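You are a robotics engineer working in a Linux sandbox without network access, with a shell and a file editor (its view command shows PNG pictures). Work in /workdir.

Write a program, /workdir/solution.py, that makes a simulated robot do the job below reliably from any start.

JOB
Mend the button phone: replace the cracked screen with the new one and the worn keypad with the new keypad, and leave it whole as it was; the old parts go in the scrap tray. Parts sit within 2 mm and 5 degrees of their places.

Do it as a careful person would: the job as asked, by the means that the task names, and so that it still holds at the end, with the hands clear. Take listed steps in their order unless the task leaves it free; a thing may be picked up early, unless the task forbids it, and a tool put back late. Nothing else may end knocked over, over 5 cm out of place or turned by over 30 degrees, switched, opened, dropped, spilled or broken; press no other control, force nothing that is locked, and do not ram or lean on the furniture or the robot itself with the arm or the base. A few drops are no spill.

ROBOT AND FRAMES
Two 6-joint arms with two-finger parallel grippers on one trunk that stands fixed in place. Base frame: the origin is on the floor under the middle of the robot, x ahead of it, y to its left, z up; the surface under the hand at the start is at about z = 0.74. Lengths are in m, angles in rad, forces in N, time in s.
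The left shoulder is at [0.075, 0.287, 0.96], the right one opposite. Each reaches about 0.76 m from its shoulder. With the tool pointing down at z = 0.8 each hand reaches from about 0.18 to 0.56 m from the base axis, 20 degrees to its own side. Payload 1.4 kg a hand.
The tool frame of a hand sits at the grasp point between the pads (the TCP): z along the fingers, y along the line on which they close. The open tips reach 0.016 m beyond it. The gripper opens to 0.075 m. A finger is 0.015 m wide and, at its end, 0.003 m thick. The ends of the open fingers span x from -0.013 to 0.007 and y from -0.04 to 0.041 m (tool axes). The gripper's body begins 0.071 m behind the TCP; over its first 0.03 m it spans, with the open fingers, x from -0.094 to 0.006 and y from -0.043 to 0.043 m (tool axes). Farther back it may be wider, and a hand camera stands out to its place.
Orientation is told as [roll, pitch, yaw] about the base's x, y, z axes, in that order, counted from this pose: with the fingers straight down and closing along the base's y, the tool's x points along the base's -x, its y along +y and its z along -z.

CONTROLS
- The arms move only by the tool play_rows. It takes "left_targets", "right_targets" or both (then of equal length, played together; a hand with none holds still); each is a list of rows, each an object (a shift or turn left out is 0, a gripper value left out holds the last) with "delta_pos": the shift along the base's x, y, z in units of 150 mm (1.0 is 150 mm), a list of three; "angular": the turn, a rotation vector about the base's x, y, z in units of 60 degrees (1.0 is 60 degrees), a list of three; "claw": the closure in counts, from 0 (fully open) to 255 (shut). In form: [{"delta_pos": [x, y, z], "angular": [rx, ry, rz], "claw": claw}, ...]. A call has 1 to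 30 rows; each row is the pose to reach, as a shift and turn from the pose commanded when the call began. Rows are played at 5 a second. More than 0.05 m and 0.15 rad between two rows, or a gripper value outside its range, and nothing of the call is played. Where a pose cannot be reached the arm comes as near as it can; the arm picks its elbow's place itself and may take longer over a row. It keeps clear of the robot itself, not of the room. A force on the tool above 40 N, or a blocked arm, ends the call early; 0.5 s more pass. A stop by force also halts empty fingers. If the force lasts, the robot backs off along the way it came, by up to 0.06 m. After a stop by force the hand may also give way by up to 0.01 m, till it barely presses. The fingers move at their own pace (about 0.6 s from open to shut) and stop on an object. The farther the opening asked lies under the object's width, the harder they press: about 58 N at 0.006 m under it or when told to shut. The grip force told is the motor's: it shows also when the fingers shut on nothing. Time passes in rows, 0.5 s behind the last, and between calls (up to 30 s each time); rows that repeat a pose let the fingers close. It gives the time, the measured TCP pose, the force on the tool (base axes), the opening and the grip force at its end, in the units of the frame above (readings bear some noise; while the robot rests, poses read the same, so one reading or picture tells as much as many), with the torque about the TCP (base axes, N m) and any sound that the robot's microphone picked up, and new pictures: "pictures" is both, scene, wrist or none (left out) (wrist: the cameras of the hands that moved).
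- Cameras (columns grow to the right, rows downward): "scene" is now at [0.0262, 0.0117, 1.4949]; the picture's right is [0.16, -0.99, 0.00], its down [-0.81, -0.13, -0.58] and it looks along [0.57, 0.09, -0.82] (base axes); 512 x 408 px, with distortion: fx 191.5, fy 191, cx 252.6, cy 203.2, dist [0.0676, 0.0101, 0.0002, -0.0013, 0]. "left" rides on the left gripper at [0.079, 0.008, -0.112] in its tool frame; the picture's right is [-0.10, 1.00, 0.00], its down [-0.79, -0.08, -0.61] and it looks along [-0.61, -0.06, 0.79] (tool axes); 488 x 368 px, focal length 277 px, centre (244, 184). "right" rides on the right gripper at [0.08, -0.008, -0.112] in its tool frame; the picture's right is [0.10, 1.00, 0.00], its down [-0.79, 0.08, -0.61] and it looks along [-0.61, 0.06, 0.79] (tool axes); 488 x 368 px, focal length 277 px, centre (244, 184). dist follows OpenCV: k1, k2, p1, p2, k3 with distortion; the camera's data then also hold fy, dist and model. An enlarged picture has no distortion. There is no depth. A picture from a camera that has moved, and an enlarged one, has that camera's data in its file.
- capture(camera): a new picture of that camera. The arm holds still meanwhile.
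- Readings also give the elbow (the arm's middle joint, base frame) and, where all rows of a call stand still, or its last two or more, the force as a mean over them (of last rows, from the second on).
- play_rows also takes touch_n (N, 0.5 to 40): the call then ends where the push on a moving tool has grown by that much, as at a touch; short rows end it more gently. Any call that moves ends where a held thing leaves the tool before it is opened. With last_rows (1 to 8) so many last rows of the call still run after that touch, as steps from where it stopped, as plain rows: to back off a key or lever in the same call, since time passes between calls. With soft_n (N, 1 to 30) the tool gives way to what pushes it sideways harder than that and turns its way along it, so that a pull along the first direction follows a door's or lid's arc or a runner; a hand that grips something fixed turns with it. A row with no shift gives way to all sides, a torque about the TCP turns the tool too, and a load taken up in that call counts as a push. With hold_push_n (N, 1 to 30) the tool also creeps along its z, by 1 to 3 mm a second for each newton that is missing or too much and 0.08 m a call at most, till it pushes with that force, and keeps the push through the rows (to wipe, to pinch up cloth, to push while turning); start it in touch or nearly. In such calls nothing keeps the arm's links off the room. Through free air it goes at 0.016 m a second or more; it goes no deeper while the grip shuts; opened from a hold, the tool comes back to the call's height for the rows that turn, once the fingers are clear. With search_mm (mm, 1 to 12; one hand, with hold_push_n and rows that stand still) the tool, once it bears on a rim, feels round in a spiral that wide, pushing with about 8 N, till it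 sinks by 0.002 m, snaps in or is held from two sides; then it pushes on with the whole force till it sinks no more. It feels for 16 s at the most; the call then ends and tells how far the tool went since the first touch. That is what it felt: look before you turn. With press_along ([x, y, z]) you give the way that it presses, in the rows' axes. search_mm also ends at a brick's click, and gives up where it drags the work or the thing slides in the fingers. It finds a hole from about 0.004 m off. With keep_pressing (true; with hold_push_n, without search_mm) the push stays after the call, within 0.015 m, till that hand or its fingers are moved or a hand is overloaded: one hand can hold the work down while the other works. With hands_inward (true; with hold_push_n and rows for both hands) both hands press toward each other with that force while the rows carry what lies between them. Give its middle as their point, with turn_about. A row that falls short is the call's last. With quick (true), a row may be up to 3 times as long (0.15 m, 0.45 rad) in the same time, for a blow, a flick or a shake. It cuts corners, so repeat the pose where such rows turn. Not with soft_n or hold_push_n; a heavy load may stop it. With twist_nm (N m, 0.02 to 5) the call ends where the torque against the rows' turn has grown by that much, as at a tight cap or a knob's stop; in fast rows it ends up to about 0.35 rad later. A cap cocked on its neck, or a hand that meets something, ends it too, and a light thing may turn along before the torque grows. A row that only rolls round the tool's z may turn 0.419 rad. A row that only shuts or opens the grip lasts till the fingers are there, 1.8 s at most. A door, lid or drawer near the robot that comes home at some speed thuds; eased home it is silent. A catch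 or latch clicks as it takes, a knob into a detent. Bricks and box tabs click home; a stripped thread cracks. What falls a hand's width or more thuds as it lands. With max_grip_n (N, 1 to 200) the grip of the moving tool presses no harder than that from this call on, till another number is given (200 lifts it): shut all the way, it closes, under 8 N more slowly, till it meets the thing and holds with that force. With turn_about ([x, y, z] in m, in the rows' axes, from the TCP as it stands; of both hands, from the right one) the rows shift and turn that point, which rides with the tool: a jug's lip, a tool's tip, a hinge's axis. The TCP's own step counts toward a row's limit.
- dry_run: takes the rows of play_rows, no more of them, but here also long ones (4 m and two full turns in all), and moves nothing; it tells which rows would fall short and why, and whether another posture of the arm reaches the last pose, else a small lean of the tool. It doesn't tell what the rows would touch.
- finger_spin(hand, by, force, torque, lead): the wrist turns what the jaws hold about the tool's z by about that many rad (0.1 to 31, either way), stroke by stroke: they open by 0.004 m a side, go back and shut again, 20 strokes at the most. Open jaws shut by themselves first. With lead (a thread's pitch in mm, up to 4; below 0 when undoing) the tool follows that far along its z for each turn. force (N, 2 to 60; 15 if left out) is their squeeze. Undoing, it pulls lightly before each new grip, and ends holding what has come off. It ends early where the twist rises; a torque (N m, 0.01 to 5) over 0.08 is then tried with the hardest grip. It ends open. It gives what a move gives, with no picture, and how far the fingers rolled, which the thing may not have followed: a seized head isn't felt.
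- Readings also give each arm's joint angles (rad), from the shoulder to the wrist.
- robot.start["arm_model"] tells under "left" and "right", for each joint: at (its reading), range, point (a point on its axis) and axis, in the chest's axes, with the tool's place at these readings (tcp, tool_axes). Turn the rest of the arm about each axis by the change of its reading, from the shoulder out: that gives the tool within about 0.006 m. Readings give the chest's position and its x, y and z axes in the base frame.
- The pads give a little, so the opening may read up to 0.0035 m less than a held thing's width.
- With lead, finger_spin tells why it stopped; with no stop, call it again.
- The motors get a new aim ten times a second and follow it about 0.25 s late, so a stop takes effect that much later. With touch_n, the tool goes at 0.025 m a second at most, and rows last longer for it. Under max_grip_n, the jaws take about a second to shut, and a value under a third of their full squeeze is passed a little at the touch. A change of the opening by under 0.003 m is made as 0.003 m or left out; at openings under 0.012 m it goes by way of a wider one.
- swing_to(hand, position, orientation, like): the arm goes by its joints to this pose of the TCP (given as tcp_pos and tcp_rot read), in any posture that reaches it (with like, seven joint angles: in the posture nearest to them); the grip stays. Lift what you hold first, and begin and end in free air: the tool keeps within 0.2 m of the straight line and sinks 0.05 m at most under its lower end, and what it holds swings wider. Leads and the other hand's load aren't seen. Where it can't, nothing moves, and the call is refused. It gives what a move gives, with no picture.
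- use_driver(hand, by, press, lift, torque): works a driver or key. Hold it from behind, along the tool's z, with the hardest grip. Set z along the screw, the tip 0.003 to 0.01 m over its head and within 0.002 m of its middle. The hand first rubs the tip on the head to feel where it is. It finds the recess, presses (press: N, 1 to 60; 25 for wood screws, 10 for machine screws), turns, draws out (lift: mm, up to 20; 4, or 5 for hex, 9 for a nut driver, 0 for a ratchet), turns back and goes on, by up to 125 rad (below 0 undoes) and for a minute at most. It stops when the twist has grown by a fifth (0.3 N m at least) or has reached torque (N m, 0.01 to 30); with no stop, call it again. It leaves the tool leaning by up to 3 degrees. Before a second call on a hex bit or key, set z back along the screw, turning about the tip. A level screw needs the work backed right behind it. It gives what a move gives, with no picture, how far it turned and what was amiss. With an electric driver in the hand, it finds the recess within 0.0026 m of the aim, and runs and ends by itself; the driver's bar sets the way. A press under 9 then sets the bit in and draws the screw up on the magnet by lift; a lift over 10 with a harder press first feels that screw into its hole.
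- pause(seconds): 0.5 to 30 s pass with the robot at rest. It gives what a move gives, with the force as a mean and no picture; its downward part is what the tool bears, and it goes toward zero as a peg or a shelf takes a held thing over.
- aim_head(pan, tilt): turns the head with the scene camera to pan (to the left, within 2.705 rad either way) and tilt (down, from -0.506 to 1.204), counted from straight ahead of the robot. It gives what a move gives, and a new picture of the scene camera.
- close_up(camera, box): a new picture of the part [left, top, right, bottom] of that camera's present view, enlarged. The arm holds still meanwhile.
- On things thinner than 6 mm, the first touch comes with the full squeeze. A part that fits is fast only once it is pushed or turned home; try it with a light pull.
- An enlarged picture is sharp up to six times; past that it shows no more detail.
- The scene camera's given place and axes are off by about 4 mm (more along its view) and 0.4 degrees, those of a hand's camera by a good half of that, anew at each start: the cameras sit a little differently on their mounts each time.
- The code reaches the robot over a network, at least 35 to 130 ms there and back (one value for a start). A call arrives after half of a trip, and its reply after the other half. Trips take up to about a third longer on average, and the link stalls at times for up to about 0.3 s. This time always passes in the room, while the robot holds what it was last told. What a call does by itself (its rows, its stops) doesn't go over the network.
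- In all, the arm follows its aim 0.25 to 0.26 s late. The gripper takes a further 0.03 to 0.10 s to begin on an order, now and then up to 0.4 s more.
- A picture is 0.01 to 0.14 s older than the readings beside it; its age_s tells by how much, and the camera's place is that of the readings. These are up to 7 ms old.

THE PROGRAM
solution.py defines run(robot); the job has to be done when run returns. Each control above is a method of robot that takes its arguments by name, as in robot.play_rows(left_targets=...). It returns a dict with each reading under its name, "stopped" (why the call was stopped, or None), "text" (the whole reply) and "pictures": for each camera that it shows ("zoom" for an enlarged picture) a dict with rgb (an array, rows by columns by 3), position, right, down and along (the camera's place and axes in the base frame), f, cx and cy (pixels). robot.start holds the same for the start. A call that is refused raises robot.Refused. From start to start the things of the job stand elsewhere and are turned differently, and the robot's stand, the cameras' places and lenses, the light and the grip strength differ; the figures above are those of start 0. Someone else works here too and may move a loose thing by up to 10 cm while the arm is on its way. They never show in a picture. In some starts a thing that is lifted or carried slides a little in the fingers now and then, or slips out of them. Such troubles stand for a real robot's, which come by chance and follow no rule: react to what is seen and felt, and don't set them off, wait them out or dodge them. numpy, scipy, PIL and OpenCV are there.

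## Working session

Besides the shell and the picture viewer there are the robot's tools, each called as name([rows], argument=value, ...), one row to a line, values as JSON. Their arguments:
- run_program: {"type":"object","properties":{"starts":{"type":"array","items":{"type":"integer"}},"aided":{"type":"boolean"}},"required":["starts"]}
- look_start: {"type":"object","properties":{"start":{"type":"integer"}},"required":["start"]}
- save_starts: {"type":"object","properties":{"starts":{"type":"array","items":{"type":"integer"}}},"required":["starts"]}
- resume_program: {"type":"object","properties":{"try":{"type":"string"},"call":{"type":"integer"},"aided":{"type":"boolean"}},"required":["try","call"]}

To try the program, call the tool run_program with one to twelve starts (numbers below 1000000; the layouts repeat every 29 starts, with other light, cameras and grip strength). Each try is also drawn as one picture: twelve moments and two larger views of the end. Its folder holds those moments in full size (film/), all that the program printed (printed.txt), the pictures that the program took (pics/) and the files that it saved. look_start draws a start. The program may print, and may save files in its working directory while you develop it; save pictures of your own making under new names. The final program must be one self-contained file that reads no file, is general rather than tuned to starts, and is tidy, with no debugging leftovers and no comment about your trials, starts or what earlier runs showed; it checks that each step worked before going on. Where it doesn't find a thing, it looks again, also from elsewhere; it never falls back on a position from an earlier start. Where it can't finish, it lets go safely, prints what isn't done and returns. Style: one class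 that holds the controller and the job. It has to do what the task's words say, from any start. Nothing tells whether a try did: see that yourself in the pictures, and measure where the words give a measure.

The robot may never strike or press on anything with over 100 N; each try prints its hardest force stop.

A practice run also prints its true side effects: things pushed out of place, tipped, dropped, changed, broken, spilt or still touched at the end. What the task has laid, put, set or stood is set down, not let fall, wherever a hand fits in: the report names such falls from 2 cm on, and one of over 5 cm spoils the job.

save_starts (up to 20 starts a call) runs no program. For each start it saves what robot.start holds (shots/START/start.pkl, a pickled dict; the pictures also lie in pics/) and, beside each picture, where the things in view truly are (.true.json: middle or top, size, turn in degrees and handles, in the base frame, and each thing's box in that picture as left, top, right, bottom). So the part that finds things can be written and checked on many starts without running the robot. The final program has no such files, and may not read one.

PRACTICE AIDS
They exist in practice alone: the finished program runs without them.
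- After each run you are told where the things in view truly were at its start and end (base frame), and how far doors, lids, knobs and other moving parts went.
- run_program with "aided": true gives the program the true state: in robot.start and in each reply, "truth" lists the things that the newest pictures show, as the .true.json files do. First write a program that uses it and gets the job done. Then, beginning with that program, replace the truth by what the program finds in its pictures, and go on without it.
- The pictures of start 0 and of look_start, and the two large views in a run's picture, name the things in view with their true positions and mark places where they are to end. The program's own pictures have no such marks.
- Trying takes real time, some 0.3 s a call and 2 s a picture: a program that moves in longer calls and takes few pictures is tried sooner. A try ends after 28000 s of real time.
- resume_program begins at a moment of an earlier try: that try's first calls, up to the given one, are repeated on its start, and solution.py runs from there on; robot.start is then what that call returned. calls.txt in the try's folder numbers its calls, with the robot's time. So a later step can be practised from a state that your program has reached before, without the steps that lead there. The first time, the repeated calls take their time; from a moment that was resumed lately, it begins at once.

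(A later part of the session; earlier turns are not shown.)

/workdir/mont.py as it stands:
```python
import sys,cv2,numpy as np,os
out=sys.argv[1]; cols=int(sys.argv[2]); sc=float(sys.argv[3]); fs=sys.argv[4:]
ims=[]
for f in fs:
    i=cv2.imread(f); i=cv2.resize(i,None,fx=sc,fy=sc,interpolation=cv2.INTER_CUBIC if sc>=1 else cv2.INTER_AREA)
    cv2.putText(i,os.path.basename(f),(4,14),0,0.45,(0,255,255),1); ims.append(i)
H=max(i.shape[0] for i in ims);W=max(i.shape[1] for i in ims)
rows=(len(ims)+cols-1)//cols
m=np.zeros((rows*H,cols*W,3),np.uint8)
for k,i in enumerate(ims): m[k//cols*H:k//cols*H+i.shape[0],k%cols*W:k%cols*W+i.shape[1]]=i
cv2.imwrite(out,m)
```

View /workdir/v/a.png

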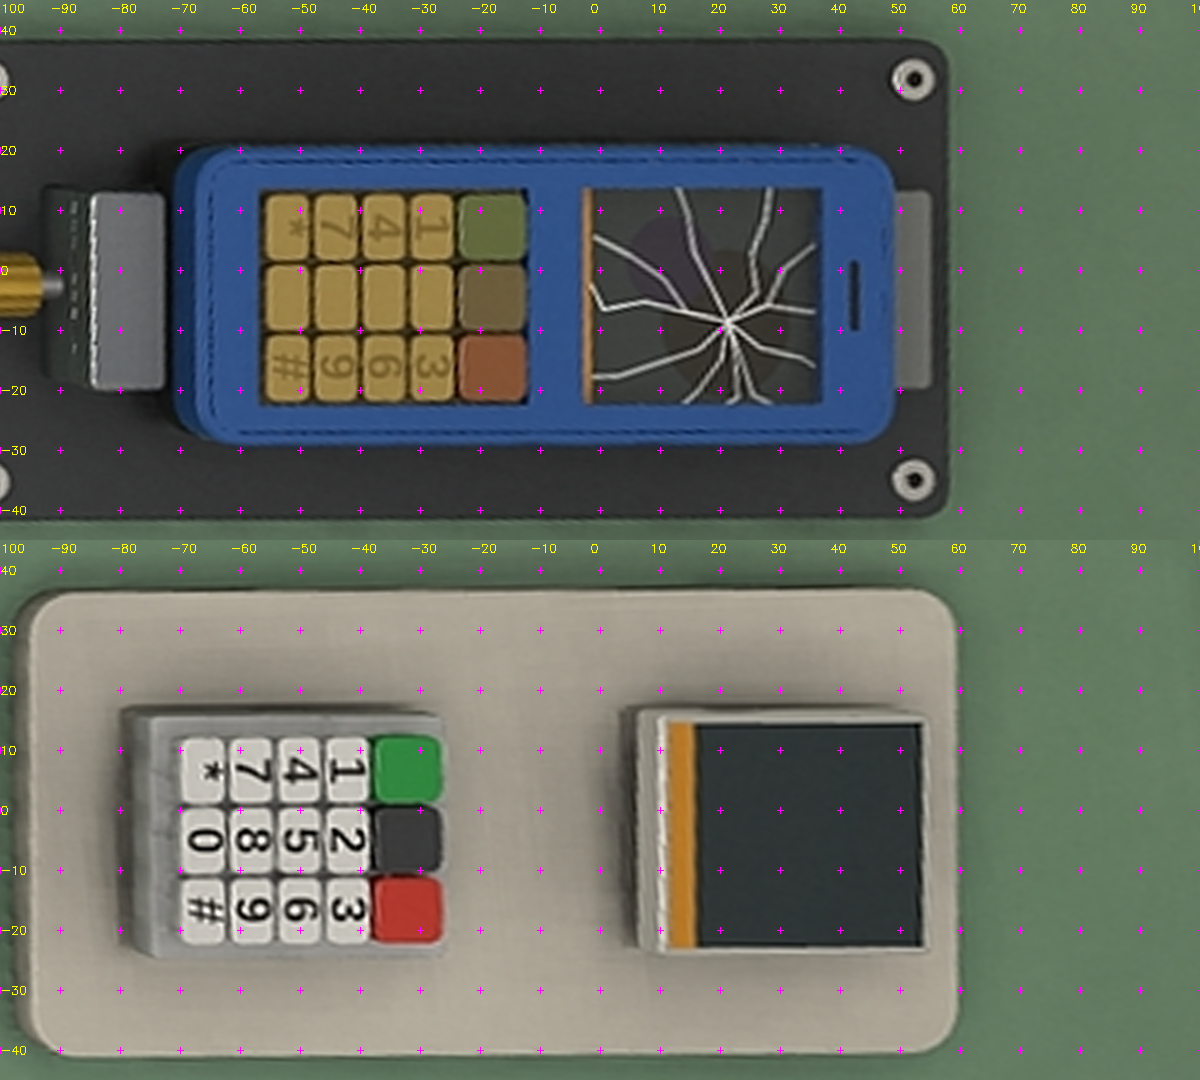

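```bash
cd /workdir; cat > base0.py <<'EOF'
import numpy as np, cv2, pickle
from scipy.spatial.transform import Rotation as Rot
np.set_printoptions(precision=2,suppress=True,linewidth=200)
R0=np.diag([-1.,1,-1])
def proj(p,X):
    d=np.atleast_2d(X)-p['position']
    x=d@p['right']/(d@p['along']); y=d@p['down']/(d@p['along'])
    if 'dist' in p:
        k=p['dist']; r=x*x+y*y; s=1+k[0]*r+k[1]*r*r; x=x*s;y=y*s
    return np.c_[p['cx']+p['f']*x,p['cy']+p.get('fy',p['f'])*y]
class B:
    def __init__(s,robot): s.robot=robot; s.r=robot.start
    def pose(s,h): return np.array(s.r[h+'_tcp_pos']),Rot.from_euler('xyz',s.r[h+'_tcp_rot'])
    def rows(s,h,L,claw=None,**k):
        rows=[dict(delta_pos=list(map(float,np.array(d)/.15)),angular=list(map(float,np.array(w)/(np.pi/3))),**({} if claw is None else dict(claw=claw))) for d,w in L]
        s.r=s.robot.play_rows(**{h+'_targets':rows},**k); return s.r
    def go(s,h,pos,rot,claw=None,**k):
        p,R=s.pose(h); d=np.array(pos)-p; w=(Rot.from_euler('xyz',rot)*R.inv()).as_rotvec()
        n=int(max(np.linalg.norm(d)/.03,np.linalg.norm(w)/.12))+1
        r=s.rows(h,[(d*(i+1)/n,w*(i+1)/n) for i in range(n)],claw,**k)
        print(h,pos,rot,'->',r[h+'_tcp_pos'],r[h+'_tcp_rot'],r[h+'_width'],r['stopped'])
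    def zoom(s,h,X,w):
        p=dict(s.robot.start['pictures'][h])
        if h!='scene':
            p0=np.array(s.robot.start[h+'_tcp_pos']);R0=Rot.from_euler('xyz',s.robot.start[h+'_tcp_rot']); p1,R1=s.pose(h); D=R1*R0.inv()
            p['position']=p1+D.apply(p['position']-p0)
            for k in ('right','down','along'): p[k]=D.apply(p[k])
        H,W=p['rgb'].shape[:2]; u,v=proj(p,X)[0]; hh=int(round(w*H/W))
        l=int(np.clip(u-w/2,0,W-w)); t=int(np.clip(v-hh/2,0,H-hh))
        return s.robot.close_up(camera=h,box=[l,t,l+w,t+hh])
EOF
cp base0.py solution.py; cat >> solution.py <<'EOF'
def run(robot):
    b=B(robot); T={t['name']:np.array(t.get('centre',[0,0,0])) for t in robot.start['truth']}
    c=T['front shell']; k=T['new keypad']; s=T['new screen']; h='right'
    b.go('left',[.3,.25,.93],[0,0,0])
    for X in (k,s):
        for off,rot in (([0,0,.04],[0,0,0]),([0.01,0,.04],[0,0.5,0]),([-0.02,0,.04],[0,-0.5,0]),([0,-0.01,.045],[0,-0.3,1.5]),([0,0.01,.045],[0,-0.3,-1.3])):
            b.go(h,X+off,rot); b.zoom(h,X,183)
    for off,rot in (([-0.05,0,.075],[0,0,0]),([-0.03,0,.04],[0,-0.4,0]),([-0.03,-0.03,.05],[0,-0.3,0.7]),([-0.0,-0.0,.05],[0,0,1.57]),([-0.0,-0.04,.04],[0,-0.5,1.57])):
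        b.go(h,c+off,rot); b.zoom(h,c,305)
    b.go(h,c+[-0.02,0,.05],[0,-.35,0]); b.zoom(h,c,305)
    for ax in range(3):
        for sg in (1,-1):
            for i in range(6):
                p0,R0=b.pose(h); b.rows(h,[(np.eye(3)[ax]*sg*.001,np.zeros(3))]); p,R=b.pose(h)
                print(ax,sg,(p-p0)*1e3,np.degrees((R*R0.inv()).as_rotvec()),b.r[h+'_wrist_force'],b.r[h+'_joint angles'],b.r['t'])
            b.zoom(h,c,305)
    print(b.r['text'])
    b.go(h,[.33,-.08,.9],[0,0,0])
    b.go('left',[.33,.03,.88],[0,-.9,-1.57])
    b.zoom('left',np.array([.33,-.04,.91]),122)
    robot.capture(camera='left')
    b.go(h,[.33,-.06,.9],[0,0,1.57],claw=120)
    b.zoom('left',np.array([.33,-.06,.91]),122)
    for cl in (0,60,120,180,255):
        b.rows(h,[(np.zeros(3),np.zeros(3))]*3,claw=cl); print(cl,b.r['right_width'],b.r['right_finger_force'])
        robot.close_up(camera=h,box=[122,80,366,264])
    b.zoom('left',np.array([.33,-.06,.9]),82)
EOF
time true
```

```text
real	0m0.000s
user	0m0.000s
sys	0m0.000s
```

run_program(starts=[9], aided=true)

```text
start 9: the program ran to its end; ended at 107 s after 92 calls; force stops 0; side effects: none; picture: runs/005_start9/film.png
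truly, at the start (base frame, m): new screen middle [0.412, -0.21, 0.756], turned -93.0 degrees; new keypad middle [0.328, -0.206, 0.757], turned -93.0 degrees; front shell middle [0.47, -0.08, 0.77], turned -90.0 degrees; cracked screen middle [0.496, -0.08, 0.769], turned -90.0 degrees; worn keypad middle [0.444, -0.08, 0.77], turned -90.0 degrees; mend scrap top [0.475, 0.12, 0.744], turned -90.0 degrees; small parts mat middle [0.37, -0.208, 0.746], turned -93.0 degrees; scrap tray middle [0.475, 0.12, 0.752], turned -90.0 degrees; thumb nut middle [0.547, -0.42, 0.747], turned 0.0 degrees; press plate middle [0.445, -0.492, 0.756], turned -90.0 degrees; thumb nut middle [0.547, -0.475, 0.747], turned 0.0 degrees; thumb nut middle [0.547, -0.53, 0.747], turned 0.0 degrees
truly, at the end (base frame, m): new screen middle [0.412, -0.21, 0.756], turned -93.0 degrees; new keypad middle [0.328, -0.206, 0.757], turned -93.0 degrees; front shell middle [0.47, -0.08, 0.77], turned -90.0 degrees; cracked screen middle [0.496, -0.08, 0.769], turned -90.0 degrees; worn keypad middle [0.444, -0.08, 0.77], turned -90.0 degrees; small parts mat middle [0.37, -0.208, 0.746], turned -93.0 degrees; scrap tray middle [0.475, 0.12, 0.752], turned -90.0 degrees; leaflet middle [0.756, 0.027, 0.873], turned -85.0 degrees; thumb nut middle [0.547, -0.42, 0.747], turned 0.0 degrees
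  0.06  0.11] [0.7, -0.1, -0.1] [0.538, 0.661, 0.0, 1.56, 0.611, 1.759, 0.504] 66.4
2 1 [0. 0. 0.] [0. 0. 0.] [1.0, 1.2, -1.1] [0.539, 0.661, 0.0, 1.56, 0.611, 1.759, 0.504] 67.3
2 1 [ 0.  -0.1  0.1] [0. 0. 0.] [1.0, 0.9, 0.0] [0.538, 0.661, 0.0, 1.56, 0.611, 1.759, 0.504] 68.1
2 1 [0. 0. 0.] [0. 0. 0.] [0.5, 0.7, -0.4] [0.538, 0.661, 0.0, 1.56, 0.611, 1.759, 0.504] 68.9
2 1 [-0.3 -0.3  0.1] [-0.05  0.11 -0.02] [0.0, -0.1, 0.3] [0.538, 0.661, 0.0, 1.56, 0.613, 1.759, 0.504] 69.7
2 1 [-0.6 -0.2  0.1] [0. 0. 0.] [0.8, 0.7, 0.5] [0.538, 0.661, 0.0, 1.56, 0.614, 1.759, 0.504] 70.4
2 1 [-0.8 -0.4 -0.4] [-0.22  0.28 -0.08] [-0.3, 0.3, -0.2] [0.538, 0.661, 0.0, 1.56, 0.62, 1.759, 0.504] 71.2
2 -1 [ 0.   0.  -0.1] [0. 0. 0.] [0.1, 0.6, 0.3] [0.538, 0.661, 0.0, 1.56, 0.62, 1.759, 0.504] 72.1
2 -1 [-0.2  0.3  0. ] [0.   0.   0.11] [0.5, 0.2, -0.4] [0.539, 0.661, 0.0, 1.56, 0.62, 1.759, 0.504] 72.9
2 -1 [ 0.1  0.  -0.1] [0. 0. 0.] [0.7, 0.7, -0.6] [0.539, 0.661, 0.0, 1.56, 0.62, 1.759, 0.504] 73.7
2 -1 [ 0.  -0.1  0.1] [0. 0. 0.] [-0.3, 0.1, 0.2] [0.539, 0.661, 0.0, 1.56, 0.62, 1.759, 0.504] 74.5
2 -1 [ 0.2 -0.3  0. ] [-0.   -0.   -0.11] [0.3, 0.3, -0.1] [0.538, 0.661, 0.0, 1.56, 0.62, 1.759, 0.504] 75.3
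2 -1 [ 0.3  0.2 -0.1] [ 0.05 -0.06  0.02] [0.5, 0.7, -0.2] [0.538, 0.661, 0.0, 1.56, 0.618, 1.759, 0.504] 76.0
t: 76.0
left_tcp_pos: [0.2984, 0.2503, 0.9287]
left_tcp_rot: [0.008, 0.007, 0.002]
left_wrist_force: [0.7, 0.3, -0.8]
left_ft_torque: [0.01, 0.03, 0.01]
left_width: 0.0749
left_finger_force: 0.1
left_joint angles: [0.178, 0.086, 0.0, 1.943, 1.122, 1.578, 0.18]
left_elbow: [0.102, 0.2919, 1.2232]
right_tcp_pos: [0.4505, -0.0788, 0.8256]
right_tcp_rot: [-0.013, -0.354, 0.007]
right_wrist_force: [0.5, 0.7, -0.2]
right_ft_torque: [-0.02, 0.01, 0.0]
right_width: 0.0749
right_finger_force: 0.1
right_joint angles: [0.538, 0.661, 0.0, 1.56, 0.618, 1.759, 0.504]
right_elbow: [0.2161, -0.207, 1.1682]
right joints allow a turn about the tool's z of: [1.571, -2.618]
chest position: [0.0002, -0.0, 0.96]
chest axes: [[1.0, 0.0, 0.0], [0.0, 1.0, 0.0], [0.0, 0.0, 1.0]]
head pan, tilt: [-0.159, 1.042]
right [0.33, -0.08, 0.9] [0, 0, 0] -> [0.3342, -0.0802, 0.8971] [-0.002, -0.012, 0.004] 0.0749 None
left [0.33, 0.03, 0.88] [0, -0.9, -1.57] -> [0.33, 0.0338, 0.8797] [-0.019, -0.899, -1.552] 0.0749 None
right [0.33, -0.06, 0.9] [0, 0, 1.57] -> [0.3368, -0.0647, 0.9017] [-0.017, 0.005, 1.52] 0.0398 None
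0 0.0745 0.1
60 0.0577 3.3
120 0.0503 59.0
180 0.0503 59.4
255 0.0503 58.8
```

```bash
cd /workdir; d=$(ls -d runs/* | tail -1); echo $d; head -56 $d/printed.txt; ls $d/pics/*.png | xargs -n1 basename | tr '\n' ' '; python3 mont.py v/a.png 4 0.75 $(ls $d/pics/*zoom.png | head -16)
```

```text
runs/005_start9
left [0.3, 0.25, 0.93] [0, 0, 0] -> [0.2987, 0.2498, 0.9286] [0.012, 0.009, 0.0] 0.0749 None
right [ 0.33 -0.21  0.8 ] [0, 0, 0] -> [0.3313, -0.2046, 0.8] [0.009, -0.009, 0.003] 0.0749 None
right [ 0.34 -0.21  0.8 ] [0, 0.5, 0] -> [0.335, -0.2077, 0.7962] [-0.014, 0.497, -0.002] 0.0749 None
right [ 0.31 -0.21  0.8 ] [0, -0.5, 0] -> [0.3085, -0.206, 0.7934] [0.003, -0.448, 0.007] 0.0749 None
right [ 0.33 -0.22  0.8 ] [0, -0.3, 1.5] -> [0.3269, -0.2164, 0.8042] [-0.005, -0.309, 1.496] 0.0749 None
right [ 0.33 -0.2   0.8 ] [0, -0.3, -1.3] -> [0.3285, -0.1961, 0.8021] [0.011, -0.3, -1.3] 0.0749 None
right [ 0.41 -0.21  0.8 ] [0, 0, 0] -> [0.4122, -0.2082, 0.7975] [-0.009, -0.011, -0.003] 0.0749 None
right [ 0.42 -0.21  0.8 ] [0, 0.5, 0] -> [0.4209, -0.2105, 0.7969] [-0.002, 0.44, 0.0] 0.0749 None
right [ 0.39 -0.21  0.8 ] [0, -0.5, 0] -> [0.3912, -0.2108, 0.7903] [0.003, -0.478, 0.002] 0.0749 None
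right [ 0.41 -0.22  0.8 ] [0, -0.3, 1.5] -> [0.4112, -0.2199, 0.8049] [-0.011, -0.307, 1.497] 0.0749 None
right [ 0.41 -0.2   0.8 ] [0, -0.3, -1.3] -> [0.4119, -0.2006, 0.8012] [0.016, -0.298, -1.3] 0.0749 None
right [ 0.42 -0.08  0.84] [0, 0, 0] -> [0.4211, -0.0807, 0.8452] [-0.008, -0.012, -0.003] 0.0749 None
right [ 0.44 -0.08  0.81] [0, -0.4, 0] -> [0.4391, -0.0798, 0.8031] [-0.004, -0.375, 0.004] 0.0749 None
right [ 0.44 -0.11  0.82] [0, -0.3, 0.7] -> [0.438, -0.1083, 0.8193] [0.007, -0.306, 0.698] 0.0749 None
right [ 0.47 -0.08  0.82] [0, 0, 1.57] -> [0.472, -0.0803, 0.8283] [0.0, -0.019, 1.564] 0.0749 None
right [ 0.47 -0.12  0.81] [0, -0.5, 1.57] -> [0.4688, -0.1203, 0.8012] [0.009, -0.483, 1.569] 0.0749 None
right [ 0.45 -0.08  0.82] [0, -0.35, 0] -> [0.4516, -0.0807, 0.8289] [-0.005, -0.372, 0.007] 0.0749 None
0 1 [ 0.5  0.5 -0.1] [-0.11  0.23  0.07] [-1.9, -2.3, 0.2] [0.534, 0.648, 0.0, 1.573, 0.604, 1.759, 0.496] 47.9
0 1 [0.9 0.1 0. ] [0. 0. 0.] [-0.1, -0.4, 0.0] [0.534, 0.651, 0.0, 1.567, 0.604, 1.758, 0.496] 48.7
0 1 [ 1.5  0.9 -0.3] [0. 0. 0.] [-0.7, 0.1, 0.1] [0.532, 0.658, 0.0, 1.559, 0.607, 1.758, 0.496] 49.5
0 1 [ 0.4 -0.5  0.1] [ 0.    0.   -0.11] [-0.4, -0.1, 0.4] [0.532, 0.656, 0.0, 1.559, 0.606, 1.758, 0.496] 50.4
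0 1 [0.9 0.  0.4] [0. 0. 0.] [-1.0, 0.3, 0.1] [0.532, 0.66, 0.0, 1.552, 0.611, 1.758, 0.496] 51.2
0 1 [ 0.9  0.8 -0.3] [ 0.    0.   -0.11] [0.2, -1.0, -0.7] [0.531, 0.663, 0.0, 1.546, 0.611, 1.758, 0.496] 51.9
0 -1 [0.1 0.  0.1] [0. 0. 0.] [-0.5, -0.8, -0.2] [0.531, 0.663, 0.0, 1.546, 0.611, 1.758, 0.496] 52.8
0 -1 [-0.1  0.1  0. ] [ 0.   -0.06  0.11] [-1.0, 0.4, -0.5] [0.531, 0.663, 0.0, 1.548, 0.611, 1.758, 0.496] 53.6
0 -1 [-0.3  0.4  0.2] [ 0.   -0.06  0.  ] [1.5, 0.5, 0.2] [0.532, 0.661, 0.0, 1.548, 0.611, 1.758, 0.496] 54.4
0 -1 [-1.3 -0.3 -1.2] [-0.11  0.17  0.02] [1.6, -0.2, 1.1] [0.534, 0.661, 0.0, 1.552, 0.611, 1.759, 0.496] 55.2
0 -1 [-0.2 -0.1 -0.2] [0. 0. 0.] [1.2, 0.2, 0.1] [0.534, 0.663, 0.0, 1.552, 0.611, 1.759, 0.496] 56.0
0 -1 [-1.3 -0.6 -1.1] [-0.11  0.34  0.07] [0.0, 0.4, -0.2] [0.534, 0.661, 0.0, 1.557, 0.611, 1.759, 0.497] 56.8
1 1 [-0.5  0.6  0. ] [0. 0. 0.] [0.1, 0.5, 0.8] [0.536, 0.663, 0.0, 1.557, 0.611, 1.759, 0.499] 57.7
1 1 [-0.2  0.8  0. ] [0. 0. 0.] [1.0, -0.4, 0.5] [0.538, 0.661, 0.0, 1.557, 0.611, 1.759, 0.499] 58.4
1 1 [ 0.   0.1 -0.1] [0. 0. 0.] [-0.4, -1.0, -0.1] [0.538, 0.663, 0.0, 1.557, 0.611, 1.759, 0.499] 59.2
1 1 [-1.2  1.8 -0.1] [0.11 0.   0.04] [-0.3, -0.8, 0.6] [0.541, 0.663, 0.0, 1.557, 0.611, 1.759, 0.504] 60.0
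1 1 [0. 0. 0.] [0. 0. 0.] [0.1, 0.1, -0.1] [0.541, 0.663, 0.0, 1.557, 0.611, 1.759, 0.504] 60.8
1 1 [-0.2  0.9  0.2] [ 0.11  0.   -0.02] [-0.7, -0.6, 0.7] [0.545, 0.663, 0.0, 1.557, 0.611, 1.759, 0.506] 61.6
1 -1 [0.  0.1 0. ] [0. 0. 0.] [-0.3, -0.3, 0.3] [0.545, 0.663, 0.0, 1.557, 0.611, 1.759, 0.506] 62.5
1 -1 [ 0.2 -0.4  0.2] [ 0.   -0.11  0.  ] [0.6, 0.1, -0.4] [0.543, 0.661, 0.0, 1.557, 0.611, 1.759, 0.506] 63.2
1 -1 [ 0.  -0.2 -0.1] [-0.    0.11 -0.  ] [1.0, 0.2, 0.0] [0.543, 0.663, 0.0, 1.557, 0.611, 1.759, 0.506] 64.0
1 -1 [ 0.4 -0.8 -0.1] [-0.    0.   -0.11] [-0.1, 0.7, 0.3] [0.541, 0.663, 0.0, 1.557, 0.611, 1.759, 0.506] 64.8
1 -1 [ 0.  -0.5 -0.1] [-0.11 -0.   -0.16] [0.9, 0.0, 0.3] [0.539, 0.661, 0.0, 1.559, 0.611, 1.759, 0.506] 65.6
1 -1 [-0.3 -0.9 -0.5] [-0.    0.06  0.11] [0.7, -0.1, -0.1] [0.538, 0.661, 0.0, 1.56, 0.611, 1.759, 0.504] 66.4
2 1 [0. 0. 0.] [0. 0. 0.] [1.0, 1.2, -1.1] [0.539, 0.661, 0.0, 1.56, 0.611, 1.759, 0.504] 67.3
2 1 [ 0.  -0.1  0.1] [0. 0. 0.] [1.0, 0.9, 0.0] [0.538, 0.661, 0.0, 1.56, 0.611, 1.759, 0.504] 68.1
2 1 [0. 0. 0.] [0. 0. 0.] [0.5, 0.7, -0.4] [0.538, 0.661, 0.0, 1.56, 0.611, 1.759, 0.504] 68.9
2 1 [-0.3 -0.3  0.1] [-0.05  0.11 -0.02] [0.0, -0.1, 0.3] [0.538, 0.661, 0.0, 1.56, 0.613, 1.759, 0.504] 69.7
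2 1 [-0.6 -0.2  0.1] [0. 0. 0.] [0.8, 0.7, 0.5] [0.538, 0.661, 0.0, 1.56, 0.614, 1.759, 0.504] 70.4
2 1 [-0.8 -0.4 -0.4] [-0.22  0.28 -0.08] [-0.3, 0.3, -0.2] [0.538, 0.661, 0.0, 1.56, 0.62, 1.759, 0.504] 71.2
2 -1 [ 0.   0.  -0.1] [0. 0. 0.] [0.1, 0.6, 0.3] [0.538, 0.661, 0.0, 1.56, 0.62, 1.759, 0.504] 72.1
2 -1 [-0.2  0.3  0. ] [0.   0.   0.11] [0.5, 0.2, -0.4] [0.539, 0.661, 0.0, 1.56, 0.62, 1.759, 0.504] 72.9
2 -1 [ 0.1  0.  -0.1] [0. 0. 0.] [0.7, 0.7, -0.6] [0.539, 0.661, 0.0, 1.56, 0.62, 1.759, 0.504] 73.7
2 -1 [ 0.  -0.1  0.1] [0. 0. 0.] [-0.3, 0.1, 0.2] [0.539, 0.661, 0.0, 1.56, 0.62, 1.759, 0.504] 74.5
2 -1 [ 0.2 -0.3  0. ] [-0.   -0.   -0.11] [0.3, 0.3, -0.1] [0.538, 0.661, 0.0, 1.56, 0.62, 1.759, 0.504] 75.3
2 -1 [ 0.3  0.2 -0.1] [ 0.05 -0.06  0.02] [0.5, 0.7, -0.2] [0.538, 0.661, 0.0, 1.56, 0.618, 1.759, 0.504] 76.0
t: 76.0
left_tcp_pos: [0.2984, 0.2503, 0.9287]
left_tcp_rot: [0.008, 0.007, 0.002]
000_left.png 000_right.png 000_scene.png 003_zoom.png 006_zoom.png 008_zoom.png 011_zoom.png 014_zoom.png 016_zoom.png 018_zoom.png 021_zoom.png 023_zoom.png 026_zoom.png 028_zoom.png 030_zoom.png 033_zoom.png 035_zoom.png 037_zoom.png 040_zoom.png 047_zoom.png 055_zoom.png 063_zoom.png 071_zoom.png 079_zoom.png 087_zoom.png 091_zoom.png 092_left.png 094_zoom.png 097_zoom.png 099_zoom.png 102_zoom.png 105_zoom.png 108_zoom.png 109_zoom.png 
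```

View /workdir/v/a.png

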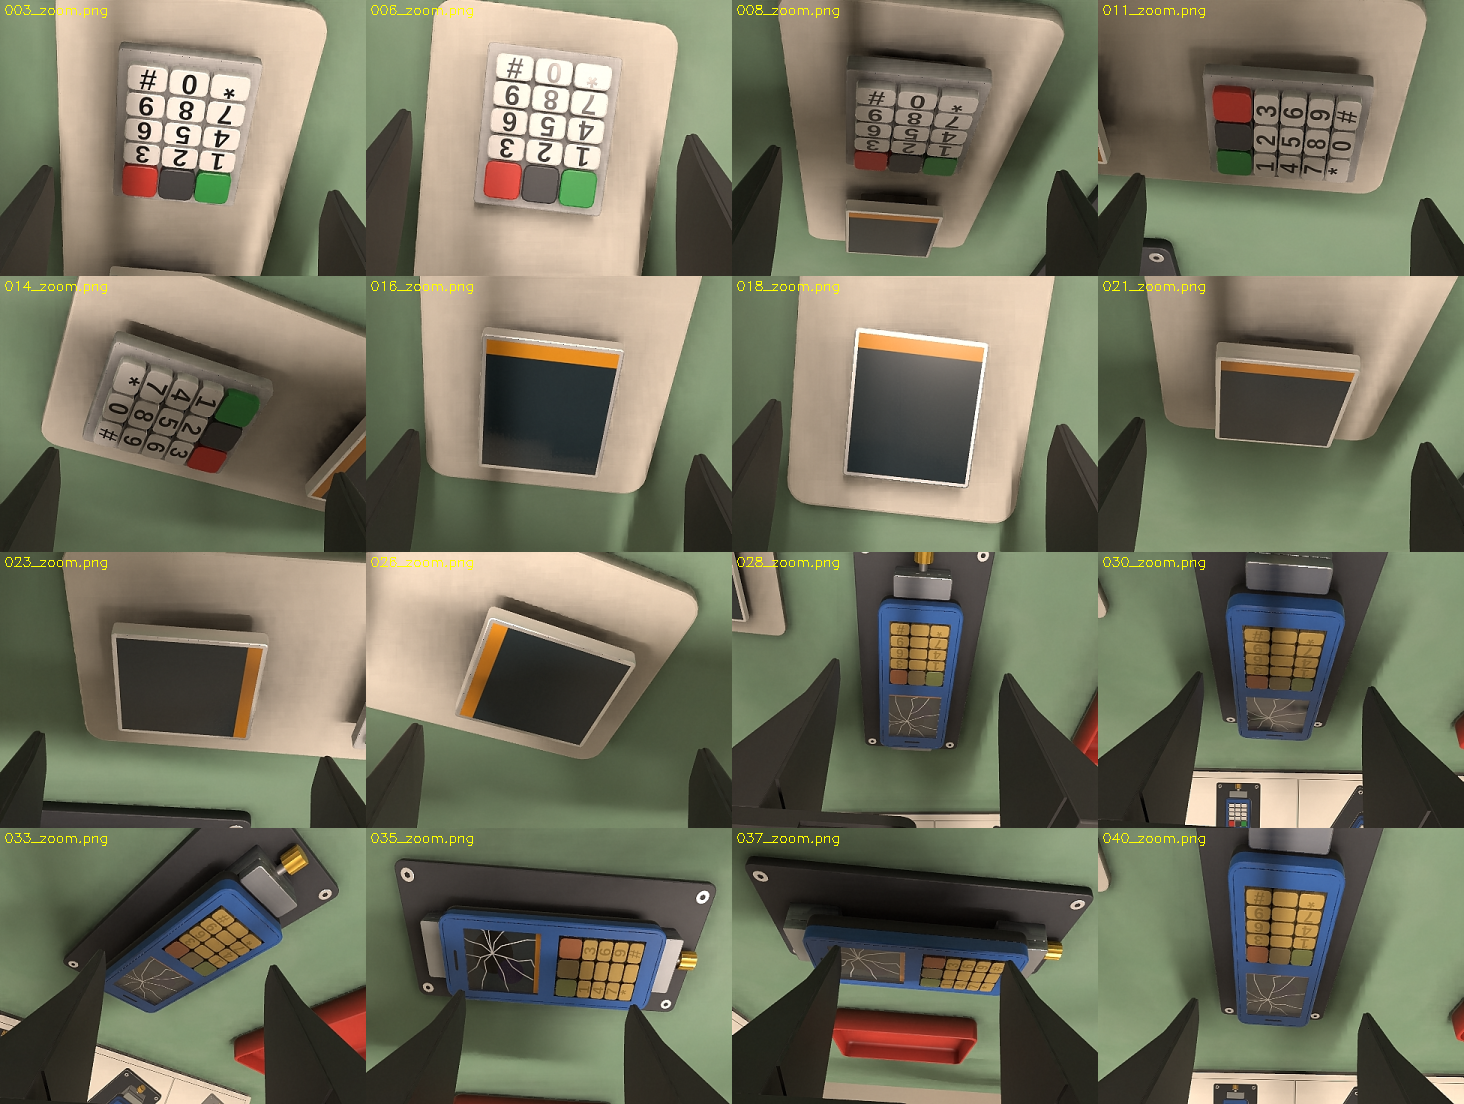

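```bash
cd /workdir; d=runs/005_start9; python3 mont.py v/a.png 3 0.9 $d/pics/{091_zoom,092_left,094_zoom,097_zoom,102_zoom,109_zoom}.png
```

```text
(no output)
```

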